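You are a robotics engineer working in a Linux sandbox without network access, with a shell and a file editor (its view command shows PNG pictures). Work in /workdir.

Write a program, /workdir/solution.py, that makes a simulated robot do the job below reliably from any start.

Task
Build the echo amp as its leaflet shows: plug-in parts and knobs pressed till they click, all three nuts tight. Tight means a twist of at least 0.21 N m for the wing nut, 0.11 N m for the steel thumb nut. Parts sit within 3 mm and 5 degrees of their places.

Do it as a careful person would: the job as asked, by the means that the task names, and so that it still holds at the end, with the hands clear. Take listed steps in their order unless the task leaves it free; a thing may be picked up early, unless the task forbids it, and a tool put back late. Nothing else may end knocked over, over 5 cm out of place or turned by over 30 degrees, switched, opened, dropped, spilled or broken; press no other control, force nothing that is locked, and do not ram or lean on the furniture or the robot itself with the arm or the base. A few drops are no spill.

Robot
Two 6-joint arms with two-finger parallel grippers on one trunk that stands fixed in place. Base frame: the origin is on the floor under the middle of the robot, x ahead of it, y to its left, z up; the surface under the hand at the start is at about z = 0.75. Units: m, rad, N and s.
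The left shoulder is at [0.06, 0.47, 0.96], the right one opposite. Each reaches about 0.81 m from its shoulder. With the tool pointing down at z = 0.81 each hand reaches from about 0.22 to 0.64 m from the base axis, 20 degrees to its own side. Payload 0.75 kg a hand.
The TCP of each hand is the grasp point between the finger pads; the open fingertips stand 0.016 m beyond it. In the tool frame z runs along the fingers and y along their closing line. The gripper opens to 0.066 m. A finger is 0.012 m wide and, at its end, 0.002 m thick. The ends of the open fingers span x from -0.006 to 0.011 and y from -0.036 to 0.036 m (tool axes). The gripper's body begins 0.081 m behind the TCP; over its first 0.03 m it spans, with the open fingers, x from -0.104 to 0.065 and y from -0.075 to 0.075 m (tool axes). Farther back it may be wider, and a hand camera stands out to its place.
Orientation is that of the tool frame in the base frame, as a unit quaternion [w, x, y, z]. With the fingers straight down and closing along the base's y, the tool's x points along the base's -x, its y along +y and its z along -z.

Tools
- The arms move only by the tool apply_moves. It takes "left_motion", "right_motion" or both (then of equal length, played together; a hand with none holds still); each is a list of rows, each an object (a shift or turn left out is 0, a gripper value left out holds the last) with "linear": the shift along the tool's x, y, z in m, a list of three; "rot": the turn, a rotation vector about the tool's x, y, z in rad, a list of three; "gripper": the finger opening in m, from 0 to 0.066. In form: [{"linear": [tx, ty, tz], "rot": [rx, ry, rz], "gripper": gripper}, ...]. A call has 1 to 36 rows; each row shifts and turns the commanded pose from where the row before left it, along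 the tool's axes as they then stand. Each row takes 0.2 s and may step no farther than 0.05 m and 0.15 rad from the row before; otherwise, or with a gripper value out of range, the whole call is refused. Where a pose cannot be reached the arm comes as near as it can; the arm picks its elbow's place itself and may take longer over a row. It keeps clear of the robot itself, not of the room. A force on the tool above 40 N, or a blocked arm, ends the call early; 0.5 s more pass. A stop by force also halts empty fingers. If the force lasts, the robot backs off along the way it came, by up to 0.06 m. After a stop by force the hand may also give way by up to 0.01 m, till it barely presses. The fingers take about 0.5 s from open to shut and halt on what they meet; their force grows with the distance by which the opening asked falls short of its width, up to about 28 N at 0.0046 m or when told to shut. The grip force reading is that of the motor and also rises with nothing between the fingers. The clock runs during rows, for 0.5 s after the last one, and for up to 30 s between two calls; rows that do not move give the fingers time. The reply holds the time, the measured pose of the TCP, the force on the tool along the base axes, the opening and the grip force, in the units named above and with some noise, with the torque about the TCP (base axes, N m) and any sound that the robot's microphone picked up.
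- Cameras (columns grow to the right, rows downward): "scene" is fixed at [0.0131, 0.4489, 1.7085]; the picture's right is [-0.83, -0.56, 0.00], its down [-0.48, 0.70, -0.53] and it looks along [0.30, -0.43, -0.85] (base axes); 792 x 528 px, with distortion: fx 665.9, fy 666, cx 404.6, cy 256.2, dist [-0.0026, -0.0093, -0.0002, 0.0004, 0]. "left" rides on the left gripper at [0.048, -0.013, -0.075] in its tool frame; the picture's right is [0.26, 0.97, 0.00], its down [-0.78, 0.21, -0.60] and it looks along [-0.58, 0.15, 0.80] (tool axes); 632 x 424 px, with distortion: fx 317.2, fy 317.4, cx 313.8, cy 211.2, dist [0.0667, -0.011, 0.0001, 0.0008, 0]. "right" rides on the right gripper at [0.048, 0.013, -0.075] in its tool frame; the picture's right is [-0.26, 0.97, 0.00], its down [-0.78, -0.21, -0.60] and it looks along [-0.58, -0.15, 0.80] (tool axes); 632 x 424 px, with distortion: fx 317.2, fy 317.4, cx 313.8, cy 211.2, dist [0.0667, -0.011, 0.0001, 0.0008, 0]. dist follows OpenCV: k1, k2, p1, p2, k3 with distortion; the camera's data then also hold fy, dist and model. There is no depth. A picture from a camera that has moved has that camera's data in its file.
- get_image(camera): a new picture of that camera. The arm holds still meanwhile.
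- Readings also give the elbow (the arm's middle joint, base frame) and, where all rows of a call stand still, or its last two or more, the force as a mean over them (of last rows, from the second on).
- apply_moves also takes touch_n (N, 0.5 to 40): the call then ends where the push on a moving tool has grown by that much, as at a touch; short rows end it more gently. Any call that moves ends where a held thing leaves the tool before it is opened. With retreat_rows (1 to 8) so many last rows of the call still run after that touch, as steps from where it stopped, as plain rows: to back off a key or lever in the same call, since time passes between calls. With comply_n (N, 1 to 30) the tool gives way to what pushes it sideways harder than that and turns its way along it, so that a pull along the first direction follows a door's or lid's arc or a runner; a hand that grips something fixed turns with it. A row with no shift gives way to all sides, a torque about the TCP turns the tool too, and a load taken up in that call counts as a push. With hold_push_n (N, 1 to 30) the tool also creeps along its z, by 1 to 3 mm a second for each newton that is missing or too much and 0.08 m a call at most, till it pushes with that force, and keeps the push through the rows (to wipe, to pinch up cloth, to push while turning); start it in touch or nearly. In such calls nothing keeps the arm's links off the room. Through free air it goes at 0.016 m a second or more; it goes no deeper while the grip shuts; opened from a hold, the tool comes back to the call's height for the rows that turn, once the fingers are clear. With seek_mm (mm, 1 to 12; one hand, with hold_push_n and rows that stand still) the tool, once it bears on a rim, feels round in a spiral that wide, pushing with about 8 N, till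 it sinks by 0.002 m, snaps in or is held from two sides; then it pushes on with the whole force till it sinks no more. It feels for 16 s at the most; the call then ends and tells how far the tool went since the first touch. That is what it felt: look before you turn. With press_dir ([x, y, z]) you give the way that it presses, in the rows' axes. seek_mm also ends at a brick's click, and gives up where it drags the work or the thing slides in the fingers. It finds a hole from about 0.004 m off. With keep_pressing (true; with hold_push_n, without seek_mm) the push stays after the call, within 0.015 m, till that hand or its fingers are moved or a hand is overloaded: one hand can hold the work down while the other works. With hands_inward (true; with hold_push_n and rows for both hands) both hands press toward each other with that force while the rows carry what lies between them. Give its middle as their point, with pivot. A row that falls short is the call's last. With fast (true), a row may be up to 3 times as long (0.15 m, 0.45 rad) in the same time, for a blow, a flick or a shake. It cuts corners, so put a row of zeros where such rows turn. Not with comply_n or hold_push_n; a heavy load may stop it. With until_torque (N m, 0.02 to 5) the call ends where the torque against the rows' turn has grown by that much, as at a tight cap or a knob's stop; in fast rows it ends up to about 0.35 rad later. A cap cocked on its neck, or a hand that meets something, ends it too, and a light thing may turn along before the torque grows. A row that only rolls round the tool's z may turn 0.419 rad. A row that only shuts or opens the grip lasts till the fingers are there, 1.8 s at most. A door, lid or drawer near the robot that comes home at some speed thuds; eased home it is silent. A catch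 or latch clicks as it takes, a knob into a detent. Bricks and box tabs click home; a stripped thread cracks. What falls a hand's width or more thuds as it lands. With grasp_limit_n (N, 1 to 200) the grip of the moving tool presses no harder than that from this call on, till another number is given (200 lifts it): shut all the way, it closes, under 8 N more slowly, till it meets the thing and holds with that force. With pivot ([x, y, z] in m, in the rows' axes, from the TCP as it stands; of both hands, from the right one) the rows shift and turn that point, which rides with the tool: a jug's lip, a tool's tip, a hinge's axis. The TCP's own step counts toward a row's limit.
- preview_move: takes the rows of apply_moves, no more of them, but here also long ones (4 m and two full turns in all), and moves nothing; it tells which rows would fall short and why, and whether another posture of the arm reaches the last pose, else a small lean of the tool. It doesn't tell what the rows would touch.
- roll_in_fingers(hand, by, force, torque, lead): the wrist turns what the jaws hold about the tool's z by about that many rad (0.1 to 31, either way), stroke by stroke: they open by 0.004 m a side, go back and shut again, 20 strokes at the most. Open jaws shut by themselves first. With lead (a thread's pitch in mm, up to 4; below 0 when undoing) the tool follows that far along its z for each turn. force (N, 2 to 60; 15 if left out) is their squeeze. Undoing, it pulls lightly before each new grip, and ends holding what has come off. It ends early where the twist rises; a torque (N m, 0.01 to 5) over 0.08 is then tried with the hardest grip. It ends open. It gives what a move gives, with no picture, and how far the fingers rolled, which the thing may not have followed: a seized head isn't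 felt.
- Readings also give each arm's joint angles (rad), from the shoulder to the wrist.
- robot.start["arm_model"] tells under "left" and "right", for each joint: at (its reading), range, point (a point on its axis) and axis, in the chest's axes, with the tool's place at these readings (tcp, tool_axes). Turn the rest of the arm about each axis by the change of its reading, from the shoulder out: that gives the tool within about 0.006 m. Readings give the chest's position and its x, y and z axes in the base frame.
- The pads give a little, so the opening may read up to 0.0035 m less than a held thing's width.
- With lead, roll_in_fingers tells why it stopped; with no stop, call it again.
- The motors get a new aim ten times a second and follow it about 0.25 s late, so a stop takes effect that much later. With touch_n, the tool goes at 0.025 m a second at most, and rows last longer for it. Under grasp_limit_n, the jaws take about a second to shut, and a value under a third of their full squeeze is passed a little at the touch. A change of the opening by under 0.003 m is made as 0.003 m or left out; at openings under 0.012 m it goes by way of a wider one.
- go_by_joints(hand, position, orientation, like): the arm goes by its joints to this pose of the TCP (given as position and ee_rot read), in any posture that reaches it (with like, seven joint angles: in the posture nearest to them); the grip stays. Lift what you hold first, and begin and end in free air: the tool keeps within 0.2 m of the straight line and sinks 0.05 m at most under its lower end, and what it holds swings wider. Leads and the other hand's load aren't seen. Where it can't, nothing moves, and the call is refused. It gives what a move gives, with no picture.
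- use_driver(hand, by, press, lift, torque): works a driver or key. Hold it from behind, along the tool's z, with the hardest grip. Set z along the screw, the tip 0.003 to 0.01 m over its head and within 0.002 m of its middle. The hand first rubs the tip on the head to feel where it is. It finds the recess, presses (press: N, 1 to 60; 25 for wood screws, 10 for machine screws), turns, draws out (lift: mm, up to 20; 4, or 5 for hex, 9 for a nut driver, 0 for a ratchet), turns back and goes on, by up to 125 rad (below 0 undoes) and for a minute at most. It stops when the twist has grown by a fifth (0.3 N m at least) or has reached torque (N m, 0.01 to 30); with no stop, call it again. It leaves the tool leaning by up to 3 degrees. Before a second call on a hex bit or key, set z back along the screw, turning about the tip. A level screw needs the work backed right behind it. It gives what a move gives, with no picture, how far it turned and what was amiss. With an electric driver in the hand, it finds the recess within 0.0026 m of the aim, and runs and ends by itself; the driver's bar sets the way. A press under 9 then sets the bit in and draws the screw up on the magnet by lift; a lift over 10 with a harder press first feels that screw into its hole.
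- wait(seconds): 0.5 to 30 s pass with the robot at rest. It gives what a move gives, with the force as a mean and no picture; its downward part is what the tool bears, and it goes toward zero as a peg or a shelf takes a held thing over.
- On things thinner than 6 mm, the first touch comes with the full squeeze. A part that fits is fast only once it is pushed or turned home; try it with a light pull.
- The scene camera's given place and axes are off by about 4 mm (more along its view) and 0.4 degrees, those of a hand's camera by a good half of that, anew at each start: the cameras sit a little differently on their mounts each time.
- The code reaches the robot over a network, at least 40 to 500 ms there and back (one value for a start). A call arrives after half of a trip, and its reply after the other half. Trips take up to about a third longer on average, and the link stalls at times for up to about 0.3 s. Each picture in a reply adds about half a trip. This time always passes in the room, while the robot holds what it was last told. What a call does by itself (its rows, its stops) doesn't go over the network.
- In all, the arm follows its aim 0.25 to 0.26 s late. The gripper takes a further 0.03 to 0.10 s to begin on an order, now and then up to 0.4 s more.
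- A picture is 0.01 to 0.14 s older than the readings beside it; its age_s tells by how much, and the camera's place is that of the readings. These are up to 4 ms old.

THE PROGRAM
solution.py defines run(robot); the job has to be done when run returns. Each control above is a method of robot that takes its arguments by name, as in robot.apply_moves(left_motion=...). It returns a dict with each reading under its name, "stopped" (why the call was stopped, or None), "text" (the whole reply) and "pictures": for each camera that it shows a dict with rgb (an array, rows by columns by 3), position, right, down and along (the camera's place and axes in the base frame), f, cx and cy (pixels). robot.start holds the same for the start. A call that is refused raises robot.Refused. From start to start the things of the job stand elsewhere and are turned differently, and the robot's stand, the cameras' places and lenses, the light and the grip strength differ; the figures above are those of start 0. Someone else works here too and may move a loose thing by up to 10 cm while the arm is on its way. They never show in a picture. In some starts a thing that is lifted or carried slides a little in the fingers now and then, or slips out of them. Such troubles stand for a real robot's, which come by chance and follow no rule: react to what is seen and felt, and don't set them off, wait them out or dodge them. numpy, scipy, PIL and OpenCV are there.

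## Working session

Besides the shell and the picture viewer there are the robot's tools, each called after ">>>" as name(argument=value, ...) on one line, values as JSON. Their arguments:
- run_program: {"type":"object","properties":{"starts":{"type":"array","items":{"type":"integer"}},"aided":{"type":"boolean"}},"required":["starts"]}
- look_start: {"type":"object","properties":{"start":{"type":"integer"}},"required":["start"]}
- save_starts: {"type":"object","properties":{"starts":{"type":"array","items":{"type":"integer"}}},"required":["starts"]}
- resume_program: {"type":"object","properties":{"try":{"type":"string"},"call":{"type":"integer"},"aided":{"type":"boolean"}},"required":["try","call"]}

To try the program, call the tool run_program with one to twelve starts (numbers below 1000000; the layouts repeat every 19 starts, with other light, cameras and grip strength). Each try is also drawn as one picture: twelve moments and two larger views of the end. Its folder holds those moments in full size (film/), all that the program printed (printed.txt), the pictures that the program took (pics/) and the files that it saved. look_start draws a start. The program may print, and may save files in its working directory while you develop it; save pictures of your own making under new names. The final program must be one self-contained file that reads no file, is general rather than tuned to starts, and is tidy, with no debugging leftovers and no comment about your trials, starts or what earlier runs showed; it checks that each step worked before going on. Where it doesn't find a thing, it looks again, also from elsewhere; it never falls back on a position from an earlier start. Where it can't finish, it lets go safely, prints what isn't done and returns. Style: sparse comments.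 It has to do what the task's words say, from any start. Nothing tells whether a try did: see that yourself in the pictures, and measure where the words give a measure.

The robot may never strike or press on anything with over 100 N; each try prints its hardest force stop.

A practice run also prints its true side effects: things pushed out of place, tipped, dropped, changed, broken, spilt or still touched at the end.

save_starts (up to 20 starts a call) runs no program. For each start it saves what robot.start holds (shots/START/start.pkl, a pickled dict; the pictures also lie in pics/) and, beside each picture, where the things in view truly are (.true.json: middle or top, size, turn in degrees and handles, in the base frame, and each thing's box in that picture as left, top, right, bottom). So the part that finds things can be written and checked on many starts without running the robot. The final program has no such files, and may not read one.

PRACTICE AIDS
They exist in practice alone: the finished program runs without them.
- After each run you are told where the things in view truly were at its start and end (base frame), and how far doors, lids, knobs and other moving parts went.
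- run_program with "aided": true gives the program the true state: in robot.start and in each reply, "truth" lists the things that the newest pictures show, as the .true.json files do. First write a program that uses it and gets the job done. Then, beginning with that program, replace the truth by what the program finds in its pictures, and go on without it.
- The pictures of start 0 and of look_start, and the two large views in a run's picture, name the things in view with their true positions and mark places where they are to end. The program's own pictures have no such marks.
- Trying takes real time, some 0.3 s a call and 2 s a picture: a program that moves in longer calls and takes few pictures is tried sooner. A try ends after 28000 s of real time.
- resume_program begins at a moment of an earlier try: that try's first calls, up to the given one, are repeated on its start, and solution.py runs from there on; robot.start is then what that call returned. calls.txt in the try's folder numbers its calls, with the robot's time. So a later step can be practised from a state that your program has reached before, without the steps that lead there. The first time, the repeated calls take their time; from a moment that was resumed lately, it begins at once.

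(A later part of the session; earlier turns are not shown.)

```bash
cd /workdir/dev; ls -la src; wc -l src/*
```

```text
total 124
drwxr-xr-x 2 agent agent  4096 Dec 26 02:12 .
drwxr-xr-x 5 agent agent  4096 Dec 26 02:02 ..
-rw-r--r-- 1 agent agent  9153 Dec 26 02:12 p1_geom.py
-rw-r--r-- 1 agent agent  9138 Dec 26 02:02 p2_parts.py
-rw-r--r-- 1 agent agent 12576 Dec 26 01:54 p3_vision.py
-rw-r--r-- 1 agent agent  2875 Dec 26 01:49 p4_filter.py
-rw-r--r-- 1 agent agent 11802 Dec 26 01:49 p5_arm.py
-rw-r--r-- 1 agent agent  7186 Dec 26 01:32 p6_room.py
-rw-r--r-- 1 agent agent 10147 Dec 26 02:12 p7_find.py
-rw-r--r-- 1 agent agent 12022 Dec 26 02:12 p8_world.py
-rw-r--r-- 1 agent agent 16987 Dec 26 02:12 p9_bench.py
-rw-r--r-- 1 agent agent  5878 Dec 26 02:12 pA_job.py
  241 src/p1_geom.py
  246 src/p2_parts.py
  239 src/p3_vision.py
   83 src/p4_filter.py
  243 src/p5_arm.py
  138 src/p6_room.py
  189 src/p7_find.py
  254 src/p8_world.py
  340 src/p9_bench.py
  122 src/pA_job.py
 2095 total
```

```bash
cd /workdir/dev; cat build.py; cat devkit.py; cat src/p1_geom.py src/p2_parts.py
```

```text
import sys,glob
src=''.join(open(f).read() for f in sorted(glob.glob('/workdir/dev/src/p*.py')))
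open('/workdir/dev/core.py','w').write(src)
if len(sys.argv)>1:
    src='import sys\nsys.path.insert(0,"/workdir/dev")\nfrom devkit import *\n'+open('/workdir/dev/'+sys.argv[1]).read()
open('/workdir/solution.py','w').write(src.rstrip()+'\n')
import pickle,os,json,time,glob,io
import core
from core import *
np.set_printoptions(legacy="1.25",precision=2,suppress=True,linewidth=170)
KINDS={k.name:k for k in vars(core).values() if isinstance(k,Kind)}
ALIAS={'amplifier chassis':'chassis','amplifier hood':'hood','steel thumb nut':'thumb nut','flat fuse':'fuse','blue player module':'blue module','red radio module':'red module'}
def kind_of(n):
    n=ALIAS.get(n,n)
    return KINDS.get(n) or (KNOB if 'knob' in n else None)
def truth_pose(t):
    k=kind_of(t['name']);R=about(Z,t['yaw']*DEG)
    if t['tilt']>45: R=R@about(X,np.pi/2)
    return pose(np.array(t['centre'])*1000-R@k.shape.middle,R)
def from_truth(b,truth):
    for t in truth:
        k=kind_of(t['name'])
        if k is None: print('unknown',t['name']);continue
        T=truth_pose(t)
        if abs(T[2,3]-750)<2.5 and t['tilt']<45 or k is CHASSIS: T[2,3]=750
        b.add(k,T,np.diag(np.r_[1,1,2 if k is CHASSIS else .3,.3*DEG,.3*DEG,1*DEG]**2))
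NV=[0]
def snap(b,view,arm,tag=''):
    os.makedirs('views',exist_ok=True)
    pickle.dump(dict(tag=tag,hand=arm.name,pic=view.picture,camera=view.camera,tool=arm.T,gap=arm.gap,time=arm.reply['time'],
        things=[(t.name,t.T,getattr(t.parent,'name',None)) for t in b.things]),open(f'views/{NV[0]:03d}.pkl','wb'));NV[0]+=1
_vi=View.__init__
def vi(self,picture,*a,**k): _vi(self,picture,*a,**k);self.picture=picture
View.__init__=vi
def look(self,arm,*things,doubt=None):
    view=self.view(arm);txt=''
    for t in things:
        before=inverse(arm.camera.T)@t.T;t.fit=None
        ok=self.measure(view,arm,t,doubt if t is things[-1] else None)
        d=twist_between(arm.camera.T@before,t.T)
        if t.fit: txt+=f"|{t.name[:5]}{'' if ok else ' NO'} {t.fit.share:.2f}/{t.fit.count} {norm(d[:3]):.1f}mm {norm(d[3:])/DEG:.1f}"
    print(f'  v{NV[0]} {arm.name[0]}'+txt);snap(self,view,arm)
    return ok
World.look=look
def note(self,view,arm,txt): print(f'  v{NV[0]} {arm.name[0]}',txt);snap(self,view,arm)
World.note=note
class P(pickle.Pickler):
    def persistent_id(s,o):
        if o is s.robot: return 'robot'
        if isinstance(o,Kind): return 'K'+o.name
        if isinstance(o,Shape):
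            for k in KINDS.values():
                if k.shape is o: return 'S'+k.name
class U(pickle.Unpickler):
    def persistent_load(s,p): return s.robot if p=='robot' else KINDS[p[1:]] if p[0]=='K' else KINDS[p[1:]].shape
def save(b,name):
    for t in b.things: t.fit=None
    with open(name+'.state','wb') as f: p=P(f);p.robot=b.robot;p.dump(b)
    print('SAVED',name,'call',b.robot.calls,'t',max(a.reply['time'] for a in b.arms))
def restore(robot,path):
    with open(path,'rb') as f: u=U(f);u.robot=robot;return u.load()
class Counting:
    def __init__(s,robot,calls=0): s._r=robot;s.calls=calls;s.start=robot.start;s.Refused=robot.Refused;s.verbose=False;s.truth=None
    def __getattr__(s,n):
        f=getattr(s._r,n)
        def g(**k):
            s.calls+=1
            try: r=f(**k)
            except s.Refused as e: print('    REFUSED',s.calls,n,e,np.round(k.get('like',0),2));raise
            if r.get('truth'): s.truth=r['truth']
            extra=[l for l in r['text'].split('\n') if l and not l.startswith(('time','left_','right_','chest','truth','stops so far','stopped in','left joints allow','right joints allow'))] if n!='get_image' else []
            if r.get('stopped') or extra: print(f'    #{s.calls} {n} t={r.get("time")} stop={r.get("stopped")}',extra)
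            return r
        return g
def st(arm,goal=None,tag=''):
    s=f'  {tag} t={arm.reply["time"]} p={arm.place.round(1)} gap={arm.gap:.1f} gf={arm.reply[arm.name+"_gripper_force"]} F={arm.force} tq={arm.reply[arm.name+"_torque"]} lag={((arm.aim-arm.exact_joints())*1e3).round(0)}'
    if goal is not None: e=twist_between(goal,arm.T);s+=f' err={e[:3].round(1)} {(e[3:]/DEG).round(1)}'
    print(s)
_call=Arm.call
def call(self,control,**k):
    r=_call(self,control,**k)
    with open('joints.log','ab') as f: pickle.dump(dict(hand=self.name,control=control,aim=self.aim.copy(),q=self.exact_joints(),F=self.force,tq=np.array(r[self.name+'_torque']),stop=r['stopped'],t=r['time'],T=self.T,held=getattr(self.held,'name',None),gap=self.gap),f)
    return r
Arm.call=call
def resume(robot,run,name,calls):
    robot=Counting(robot,calls);b=restore(robot,glob.glob(f'/workdir/runs/{run:03d}_*/{name}.state')[0]);return robot,b
def one(b,k,i=0): return b.all_of(k)[i]
def rel(thing,site,tag=''):
    L=inverse(site)@thing.T;print(f'  {tag} rel {L[:3,3].round(2)} rot {(turn_vector(L[:3,:3])/DEG).round(1)}')
class Dummy:
    calls=0;Refused=Exception
def offline(run,name): return restore(Dummy(),glob.glob(f'/workdir/runs/{run:03d}_*/{name}.state')[0])
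def why(b,thing,T,arms=None):
    k=thing.kind;room=b.room([thing])
    for arm in arms or b.arms:
        for g,(G,w) in enumerate(zip(k.grips,k.widths)):
            P=T@k.turns@G;c=grasp_costs(room,arm,P,w,1.);sp=arm.spare_reach(P);i=np.argmax(sp) if np.isinf(c.min()) else c.argmin();p=P[i:i+1];o=opening_for(w,3)
            if sp[i]>0: print(arm.name[0],g,w,'lean',round(180-tilt_of(p[0])/DEG),'cost',c.min().round(1),'spare',sp[i].round(),'body/tip/shank',(room.above(p,BODY_POINTS,7)-7).round(1),*[room.above(p,np.r_[x+(0,o/2,0),(x+(0,o/2,0))*(1,-1,1)],m).round(1) for x,m in((TIP_POINTS,1),(SHANK_POINTS,3))])
def wall(b,x): Room.stamp(b.ground,np.array([(xx,y,1500) for xx in (x,950) for y in (-900,800)]))

_plan=Bench.plan
def plan(self,thing,site):
    t0=time.time();arm,g,tu,stop=r=_plan(self,thing,site);G=thing.T@tu@thing.kind.grips[g]
    print('PLAN',thing.name,arm.name,'grip',g,thing.kind.widths[g],'tilt',round(180-tilt_of(G)/DEG),'at',thing.place.round(),'stop',None if stop is None else (stop[:3,3].round(),round(tilt_of(stop)/DEG)),f'cost {self.total:.1f} {time.time()-t0:.1f}s');return r
Bench.plan=plan

def keep(self,shots):
    pack=lambda p: dict(p,rgb=cv2.imencode('.png',p['rgb'])[1])
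    start=dict(self.robot.start);start['pictures']={k:pack(p) for k,p in start['pictures'].items()}
    log=[dict(hand=a.name,reply={k:v for k,v in r.items() if k not in('pictures','text')},pic=pack(p),truth=[]) for a,r,p in shots]
    pickle.dump((start,log),open(f'tour{self.tours}.pkl','wb'))
Job.keep=keep
"""Builds the echo amp. Lengths are in mm, angles in rad, poses are 4 x 4 matrices."""
import itertools
from operator import itemgetter

import cv2
import numpy as np
from scipy.linalg import block_diag
from scipy.spatial import ConvexHull
from scipy.spatial.transform import Rotation

DEG = np.pi / 180
X, Y, Z = 0, 1, 2
UP = np.array([0.0, 0.0, 1.0])
TABLE_Z = 750.0
HANDS = ("left", "right")
first = itemgetter(0)


class Failed(Exception):
    """A step did not work out."""


# ---------------------------------------------------------------- geometry

def norm(v):
    return np.sqrt((np.asarray(v, float) ** 2).sum(-1))


def unit(v):
    v = np.asarray(v, float)
    return v / np.maximum(norm(v), 1e-12)[..., None]


def wrap(angle, period=2 * np.pi):
    return (angle + period / 2) % period - period / 2


def turn(vector):
    return cv2.Rodrigues(np.asarray(vector, float))[0]


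def turn_vector(R):
    return Rotation.from_matrix(R).as_rotvec()


def about(axis, angle):
    angle = np.asarray(angle, float)
    i, j = (axis + 1) % 3, (axis + 2) % 3
    R = np.zeros(angle.shape + (3, 3))
    R[..., axis, axis] = 1
    R[..., i, i] = R[..., j, j] = np.cos(angle)
    R[..., j, i], R[..., i, j] = np.sin(angle), -np.sin(angle)
    return R


def skew(v):
    return np.array([[0, -v[2], v[1]], [v[2], 0, -v[0]], [-v[1], v[0], 0]])


def pose(p=(0, 0, 0), R=np.eye(3)):
    T = np.zeros(np.broadcast_shapes(np.shape(p)[:-1], np.shape(R)[:-2]) + (4, 4))
    T[..., :3, :3], T[..., :3, 3], T[..., 3, 3] = R, p, 1
    return T


def spin(angle):
    return pose(R=about(Z, angle))


def inverse(T):
    return pose(-T[:3, :3].T @ T[:3, 3], T[:3, :3].T)


def apply(T, points):
    return np.asarray(points, float) @ T[:3, :3].T + T[:3, 3]


def shifted(T, shift):
    return pose(T[..., :3, 3] + shift, T[..., :3, :3])


def raised(T, height):
    return shifted(T, height * UP)


def nudged(T, twist):
    """T shifted by twist[:3] and turned about its own origin by twist[3:], both in outer axes."""
    return pose(T[:3, 3] + twist[:3], turn(twist[3:]) @ T[:3, :3])


def twist_between(A, B):
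    return np.r_[B[:3, 3] - A[:3, 3], turn_vector(B[:3, :3] @ A[:3, :3].T)]


def lever(origin, point):
    """Maps a twist about origin to the same twist about point."""
    A = np.eye(6)
    A[:3, 3:] = -skew(np.asarray(point) - origin)
    return A


def spread(shift, angle):
    """Covariance of a twist from deviations in mm and degrees."""
    return np.diag(np.r_[np.ones(3) * shift, np.ones(3) * angle * DEG] ** 2)


def yaw_of(T):
    return np.arctan2(T[1, 0], T[0, 0])


def tilt_of(T):
    return np.arccos(np.clip(T[..., 2, 2], -1, 1))


class Shape:
    """A body made of convex solids, with sample points on its edges."""

    PLANES = 8

    def __init__(self, step):
        self.step = step
        self.solids, self.hulls, self.edges, self.drums = [], [], [], []

    def count(self, length):
        return max(1, int(round(length / self.step)))

    def line(self, a, b):
        a, b = np.array(a, float), np.array(b, float)
        n = self.count(norm(b - a))
        share = (np.arange(n)[:, None] + 0.7) / (n + 0.4)
        self.edges.append(np.c_[a + share * (b - a), np.tile(unit(b - a), (n, 1))])

    def circle(self, x, y, z, r):
        a = np.linspace(0, 2 * np.pi, max(10, self.count(2 * np.pi * r)), endpoint=False)
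        c, s = np.cos(a), np.sin(a)
        self.edges.append(np.c_[x + r * c, y + r * s, z + 0 * a, -s, c, 0 * a])

    def add(self, planes, corners, colour, drum=(0, 0, 1e4, 0)):
        planes = np.array(planes, float)
        planes = planes[np.arange(self.PLANES) % len(planes)]
        corners = np.array(corners, float)
        self.solids.append((planes, drum, colour, corners.min(0), corners.max(0)))
        self.hulls.append(corners)

    def box(self, x, y, width, depth, z0, z1, colour, edges=True):
        low, high = (x - width / 2, y - depth / 2, z0), (x + width / 2, y + depth / 2, z1)
        planes = np.r_[np.c_[np.eye(3), high], -np.c_[np.eye(3), low]]
        corners = np.array(list(itertools.product(*zip(low, high))))
        self.add(planes, corners, colour)
        for i, bit in itertools.product(range(8), (1, 2, 4)):
            if edges and not i & bit and (z1 - z0 > 0.5 or i & 1):
                self.line(corners[i], corners[i | bit])

    def drum(self, x, y, r, z0, z1, colour, bore=0, rims=(0, 1), sides=True):
        corners = [(x + r * np.cos(a), y + r * np.sin(a), z) for a in np.arange(12) * np.pi / 6 for z in (z0, z1)]
        self.add([(0, 0, 1, z1), (0, 0, -1, -z0)], corners, colour, (x, y, r, bore))
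        for end in rims:
            self.circle(x, y, (z0, z1)[end], r)
        if bore:
            self.circle(x, y, z1, bore)
        if sides:
            n = self.count(z1 - z0)
            self.drums += [(x, y, z0 + (k + 0.7) / (n + 0.4) * (z1 - z0), r) for k in range(n)]

    def spot(self, x, y, r, z, colour):
        self.drum(x, y, r, z, z + 0.02, colour, rims=(1,), sides=False)

    def frame(self, x, y, width, depth, wall, z0, z1, colour):
        for s in (-1, 1):
            self.box(x + s * (width - wall) / 2, y, wall, depth, z0, z1, colour, False)
            self.box(x, y + s * (depth - wall) / 2, width, wall, z0, z1, colour, False)
        for inset, z in itertools.product((0, wall), (z0, z1)):
            ring = [(x + i * (width / 2 - inset), y + j * (depth / 2 - inset), z)
                    for i, j in ((-1, -1), (1, -1), (1, 1), (-1, 1))]
            for k in range(4):
                self.line(ring[k - 1], ring[k])
                if z == z0 and not inset:
                    self.line(ring[k], (*ring[k][:2], z1))

    def wedge(self, corners, colour):
        planes = np.unique(ConvexHull(corners).equations.round(6), axis=0)
        self.add(planes * (1, 1, 1, -1), corners, colour)

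    def done(self):
        planes, drums, colours, low, high = (np.array(a, float) for a in zip(*self.solids))
        self.planes, self.tubes, self.colours = planes, drums, colours
        self.centres, self.radii = (low + high) / 2, norm(high - low) / 2
        largest = ((high - low) * np.roll(high - low, 1, 1)).sum(1).argmax()
        self.colour, self.heart = colours[largest], self.centres[largest]
        self.low, self.high = low.min(0), high.max(0)
        self.middle, self.radius = (self.low + self.high) / 2, norm(self.high - self.low) / 2
        self.edges = np.vstack(self.edges) if self.edges else np.zeros((0, 6))
        self.points = self.edges[::len(self.edges) // 150 + 1, :3]
        self.drums = np.array(self.drums, float).reshape(-1, 4)
        return self

    def footprint(self, margin=0.0, count=2):
        """Points round the rectangle that the upright body stands in."""
        xs, ys = (np.linspace(self.low[k] - margin, self.high[k] + margin, count) for k in (X, Y))
        return np.array([(x, y, 0) for x in xs for y in ys if x in xs[[0, -1]] or y in ys[[0, -1]]])

    def outline(self, eye):
        """Edge points and their tangents, with the drums' silhouettes as seen from eye."""
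        rows = [self.edges]
        to_eye = eye[:2] - self.drums[:, :2]
        bearing = np.arctan2(to_eye[:, 1], to_eye[:, 0])
        half = np.arccos(np.minimum(self.drums[:, 3] / np.maximum(norm(to_eye), 1e-6), 1))
        for a in (bearing - half, bearing + half):
            points = self.drums[:, :3] + self.drums[:, 3:] * np.c_[np.cos(a), np.sin(a), 0 * a]
            rows.append(np.c_[points, np.tile(UP, (len(a), 1))])
        rows = np.vstack(rows)
        return rows[:, :3], rows[:, 3:]

    def cast(self, eye, rays):
        """First hits of unit rays: which rays, how far, on which solid, with which normal."""
        offset = self.centres - eye
        along = rays @ offset.T
        i, j = np.nonzero((offset ** 2).sum(1) - along ** 2 < self.radii ** 2)
        d, planes, rows = rays[i], self.planes[j], np.arange(len(i))
        rate = np.einsum("pkc,pc->pk", planes[..., :3], d) + 1e-12
        t = (self.planes[..., 3] - self.planes[..., :3] @ eye)[j] / rate
        entries = np.where(rate < 0, t, -np.inf)
        face = entries.argmax(1)
        enter, leave = entries[rows, face], np.where(rate > 0, t, np.inf).min(1)
        normal = planes[rows, face, :3]
        start, flat = eye[:2] - self.tubes[j, :2], d[:, :2]
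        a, b = (flat ** 2).sum(1) + 1e-12, (start * flat).sum(1)
        base = b * b - a * (start ** 2).sum(1)
        outer, inner = (np.sqrt(np.maximum(base + a * self.tubes[j, k] ** 2, 0)) for k in (2, 3))
        on_side = (-b - outer) / a > enter
        enter, leave = np.maximum(enter, (-b - outer) / a), np.minimum(leave, (-b + outer) / a)
        in_bore = np.abs(enter * a + b) < inner
        enter = np.where(in_bore, (-b + inner) / a, enter)
        radial = unit(np.c_[start + enter[:, None] * flat, 0 * a])
        normal = np.where(in_bore[:, None], -radial, np.where(on_side[:, None], radial, normal))
        hit = np.nonzero((enter < leave) & (enter > 0))[0]
        hit = hit[np.lexsort((enter[hit], i[hit]))]
        hit = hit[np.diff(i[hit], prepend=-1) > 0]
        return i[hit], enter[hit], j[hit], normal[hit]


# ---------------------------------------------------------------- the kit

# Colours are red, green, blue and the finish: 1 mirrors its surroundings, -1 is rounded and shows no creases.
BENCH = (215, 202, 172, 0)
BLACK = (45, 44, 44, 0)
WHITE = (235, 230, 222, 0)
STEEL = (175, 175, 172, 1)
PLATE = (150, 155, 160, 1)
SILVER = (190, 192, 190, 1)
BORE = (75, 70, 55, 0)
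BRASS = (190, 140, 45, 0)
COPPER = (190, 95, 35, -1)
GREEN = (52, 105, 67, 0)
POT = (55, 125, 92, 0)
BLUE = (60, 110, 210, 0)
NAVY = (52, 66, 125, 0)
RED = (205, 60, 52, 0)
BROWN = (185, 125, 60, 0)
ORANGE = (250, 160, 60, 0)
YELLOW = (225, 200, 50, 0)

POST = (-62, 30)
STUDS = [(-88, -16), (88, -16)]
SHAFTS = [(x, -46) for x in (-57, -19, 19, 57)]
SOCKETS = {"sink": (2, 18, 44.6, 18.6, BLACK), "relay": (41, 14, 19.6, 23.5, BLACK),
           "blue": (-12, -10, 11.5, 30.5, BLUE), "red": (14, -10, 11.5, 30.5, RED),
           "fuse": (39, -10, 23.6, 9.7, WHITE)}
CAP_SOCKETS = [(-40, 13), (-40, -11)]


def chassis_shape():
    s = Shape(3.0)
    s.box(0, 0, 207, 138.6, 6.6, 7, PLATE)
    s.frame(0, 0, 200, 132, 2.4, 7, 13.1, PLATE)
    s.step = 1.5
    for i, j in itertools.product((-1, 0, 1), (-1, 1)):
        s.drum(34 + 53 * i, 30 + 22 * j, 4, 7, 17.1, WHITE)
    for i in (-1, 1):
        s.drum(34 + 53 * i, 8, 1.85, 17.1, 21.5, WHITE, rims=())
        s.drum(71 * i, -40, 1.85, 30, 34, WHITE, rims=())
    for i in (-1, 0, 1):
        s.box(71 * i, -46, 7.9, 23.9, 7, 30, WHITE)
    for x, y in STUDS:
        s.drum(x, y, 3.8, 7, 59.6, BRASS)
        s.drum(x, y, 2.45, 59.6, 72, STEEL, rims=())
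    s.drum(*POST, 8.05, 7, 25, BLACK, rims=(0,))
    s.drum(*POST, 4.5, 25, 31, BLACK, rims=(), sides=False)
    s.drum(*POST, 2.85, 31, 53, STEEL, rims=())
    return s.done()


def main_shape():
    s = Shape(2.0)
    s.box(0, 0, 116, 55.8, 0, 1.6, GREEN)
    for i in (-1, 1):
        s.spot(53 * i, -22, 2.2, 1.6, SILVER)
    for x, y in CAP_SOCKETS:
        s.drum(x, y, 10.55, 1.6, 6.25, BLACK, bore=8.25)
    for x, y, width, depth, colour in SOCKETS.values():
        s.frame(x, y, width, depth, 1.95, 1.6, 6.25, colour)
    return s.done()


def tone_shape():
    s = Shape(2.0)
    s.box(0, 0, 152, 26, 0, 1.6, BROWN)
    for i in (-1, 1):
        s.spot(71 * i, 6, 2.25, 1.6, SILVER)
    for x, _ in SHAFTS:
        s.box(x, 0, 13.5, 13.5, 1.6, 11.4, POT)
        s.drum(x, 0, 3, 11.4, 45, STEEL)
    s.box(0, 9.4, 14, 5, 1.6, 7.6, WHITE)
    return s.done()


def hood_shape():
    s = Shape(4.0)
    s.box(0, 0, 205, 137.2, 0, 54, NAVY)
    s.step = 1.5
    for x, y in SHAFTS:
        s.spot(x, y, 4.7, 54, (12, 12, 14, 1))
    for x, y in STUDS:
        s.spot(x, y, 3.55, 54, (12, 12, 14, 1))
    for i in (-1, 1):
        s.drum(42 * i, 6, 4.6, 54, 76, STEEL, rims=(0,))
    s.box(0, 6, 84, 9.2, 79.5, 88.5, STEEL, False)
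    return s.done()


def ring_shape():
    s = Shape(2.0)
    s.drum(0, 0, 28, 7, 18, YELLOW)
    s.drum(0, 0, 27.9, 7.1, 21, COPPER, rims=(), sides=False)
    s.drum(0, 0, 27.1, 2.6, 24.2, COPPER, rims=(1,), sides=False)
    s.drum(0, 0, 21, 0, 26, COPPER, rims=(), sides=False)
    return s.done()


def disc_shape():
    s = Shape(1.5)
    s.drum(0, 0, 23, 0, 2, STEEL, rims=(1,), sides=False)
    s.drum(0, 0, 8, 2, 8.7, STEEL)
    s.spot(0, 0, 3.45, 8.7, BORE)
    return s.done()


def wing_shape():
    s = Shape(1.2)
    s.drum(0, 0, 6.5, 0, 9, STEEL)
    s.spot(0, 0, 3.2, 9, BORE)
    for i in (-1, 1):
        s.box(11 * i, 0, 10, 2.4, 3, 13, STEEL)
    return s.done()


def nut_shape():
    s = Shape(1.2)
    s.drum(0, 0, 6.95, 0, 10, STEEL)
    s.spot(0, 0, 2.8, 10, BORE)
    return s.done()


def knob_shape():
    s = Shape(1.2)
    s.drum(0, 0, 9.5, 0, 14.8, BLACK)
    s.drum(0, 0, 8.6, 14.8, 16, BLACK, rims=(), sides=False)
    s.spot(0, 0, 7.55, 16, SILVER)
    return s.done()


def cap_shape():
    s = Shape(1.2)
    s.drum(0, 0, 7.9, 0.4, 25.3, NAVY)
    s.drum(0, 0, 6.9, 0, 25.95, NAVY, rims=(), sides=False)
    s.spot(0, 0, 6.0, 26, SILVER)
    return s.done()


def relay_shape():
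    s = Shape(1.2)
    s.box(0, 0, 15, 18.8, 0, 16.8, ORANGE)
    return s.done()


def fuse_shape():
    s = Shape(1.2)
    s.box(0, 0, 18.8, 4.8, 0, 17, YELLOW)
    for i in (-1, 1):
        s.box(5 * i, 0, 3.2, 1.7, 17, 17.05, SILVER)
    return s.done()


def sink_shape():
    s = Shape(2.0)
    s.box(0, 0, 40, 2.9, 0, 32, STEEL)
    for x in np.linspace(-19.4, 19.4, 9):
        s.box(x, 0, 1.26, 14, 0, 32, STEEL)
    return s.done()


def module_shape(colour, chip):
    s = Shape(1.2)
    s.box(0, 0, 7, 26, 0, 9, BLACK)
    s.box(0, 0, 1.6, 26, 9, 31, colour)
    s.box(0, 0, 5.2, 12, 15, 25.5, chip)
    return s.done()


# A finger's cross sections from its tip back: z, x from and to, and its inner and outer face.
FINGER = [(16, -1.3, 7.5, 0, 2), (-15, -12.5, 15, 3, 15.1), (-45, -26, 29, 3, 27), (-78, -26, 29, 0, 30)]


def finger_shape(side, margin):
    s = Shape(1.5)
    rings = [[(x, side * u, z + margin) for x in (x0 - margin, x1 + margin) for u in (inner, outer + margin)]
             for z, x0, x1, inner, outer in FINGER]
    for near, far in zip(rings, rings[1:]):
        s.wedge(near + far, BLACK)
    for k in (0, 3):
        s.line(rings[0][k], rings[1][k])
    s.line(rings[0][0], rings[0][2])
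    return s.done()


TIP = 16.0
PINCH = np.array([3.0, 0.0, 11.0])
DOWN = np.diag([-1.0, 1.0, -1.0])
LEANS = (0, 8, -8, 16, -16, 24, -24, 32, -32)
LYING_LEANS = (90, -90, 78, -78, 66, -66, 42)


class Kind:
    """A sort of part. A pinch is a point, the heading of the closing line and the width there.

    The perch is the height of the stand that it comes on. The badge holds silver points of its top, and plain points.
    """

    def __init__(self, name, shape, turns, pinches, lies=False, weight=0.0, ahead=3.0, perch=0.0, badge=None):
        self.name, self.shape, self.weight, self.perch, self.badge = name, shape, weight, perch, badge
        self.turns = spin(np.arange(turns) * 2 * np.pi / turns)
        self.rests = [np.eye(4)] + ([pose((0, 0, shape.high[Y]), about(X, np.pi / 2))] if lies else [])
        yaws = spin(np.arange(24) * np.pi / 12)
        self.poses = np.concatenate([yaws[:24 // turns]] + [yaws @ rest for rest in self.rests[1:]])
        self.poses = shifted(self.poses, self.poses[:, :3, :3] @ shape.middle * (-1, -1, 0))
        grips = []
        for k, (point, heading, width) in enumerate(pinches):
            for flip in (0, 180)[:2 if turns % 2 else 1]:
                for lean in LEANS + (LYING_LEANS if lies and not k else ()):
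                    R = about(Z, (heading + flip - 90) * DEG) @ DOWN @ about(Y, lean * DEG)
                    T = pose(point - R @ (ahead, 0, PINCH[Z]), R)
                    if abs(lean) > 35:
                        side = -np.sign(R[Y, Z])
                        sunk = -shape.high[Y] + 0.8 - (side * apply(T, [(-2, 0, 16), (8, 0, 16)])[:, Y]).min()
                        T = shifted(T, (0, side * max(sunk, 0), 0))
                    grips.append((T, width))
        self.grips = np.array([T for T, _ in grips])
        self.widths = np.array([width for _, width in grips])

    def resting(self, T):
        """The nearest pose in which the part rests."""
        rest = spin(yaw_of(T)) @ max(self.rests, key=lambda rest: rest[Z, :3] @ T[Z, :3])
        return shifted(rest, (*(apply(T, self.shape.middle) - apply(rest, self.shape.middle))[:2], TABLE_Z + self.perch))


CHASSIS = Kind("chassis", chassis_shape(), 1, [((0, -46, 22), 0, 8), ((0, -46, 22), 90, 24)])
RING = Kind("ring transformer", ring_shape(), 24, [((0, 0, 13), 0, 56)], weight=2.0)
DISC = Kind("clamp disc", disc_shape(), 24, [((0, 0, 7.8), 0, 16)])
WING = Kind("wing nut", wing_shape(), 2, [((0, 0, 8), 90, 13)], ahead=1.0)
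TONE = Kind("tone board", tone_shape(), 1, [((x, 0, 8), 90, 13.5) for x in (-19, 19)], perch=1.0)
MAIN = Kind("main board", main_shape(), 1, [((0, 0, 2.5), 90, 56)], perch=11.0)
CAP = Kind("capacitor", cap_shape(), 24, [((0, 0, 17), 0, 16)], lies=True,
           badge=([(x, y, 26) for x in (-2, 2) for y in (-2, 2)], [(x, 7, z) for x in (-3, 3) for z in (6, 20)]))
RELAY = Kind("relay", relay_shape(), 2, [((0, 0, 12), 0, 15), ((0, 0, 12), 90, 19)])
FUSE = Kind("fuse", fuse_shape(), 2, [((0, 0, 12), 0, 19), ((0, 0, 12), 90, 5)], lies=True,
            badge=([(x, 0, 17) for x in (-5.6, -4.4, 4.4, 5.6)], [(x, 0, 17) for x in (-1.5, -0.5, 0.5, 1.5)]))
SINK = Kind("heat sink", sink_shape(), 2, [((0, 0, 21), 0, 40), ((0, 0, 24), 90, 14)], lies=True)
BLUE_MODULE = Kind("blue module", module_shape(BLUE, BLACK), 2, [((0, 0, 22), 0, 5), ((0, 0, 24), 90, 24)], perch=4.0)
RED_MODULE = Kind("red module", module_shape(RED, SILVER), 2, [((0, 0, 22), 0, 5), ((0, 0, 24), 90, 24)], perch=4.0)
HOOD = Kind("hood", hood_shape(), 1, [((0, 6, 83), 90, 9)], weight=2.5)
NUT = Kind("thumb nut", nut_shape(), 24, [((0, 0, 6.5), 0, 14)], ahead=1.0)
KNOB = Kind("knob", knob_shape(), 24, [((0, 0, 9), 0, 19)])
# In the order in which they are looked for.
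KIT = {HOOD: 1, MAIN: 1, TONE: 1, RING: 1, SINK: 1, DISC: 1, BLUE_MODULE: 1, RED_MODULE: 1, RELAY: 1, CAP: 2, FUSE: 1,
       KNOB: 4, WING: 1, NUT: 2}
```

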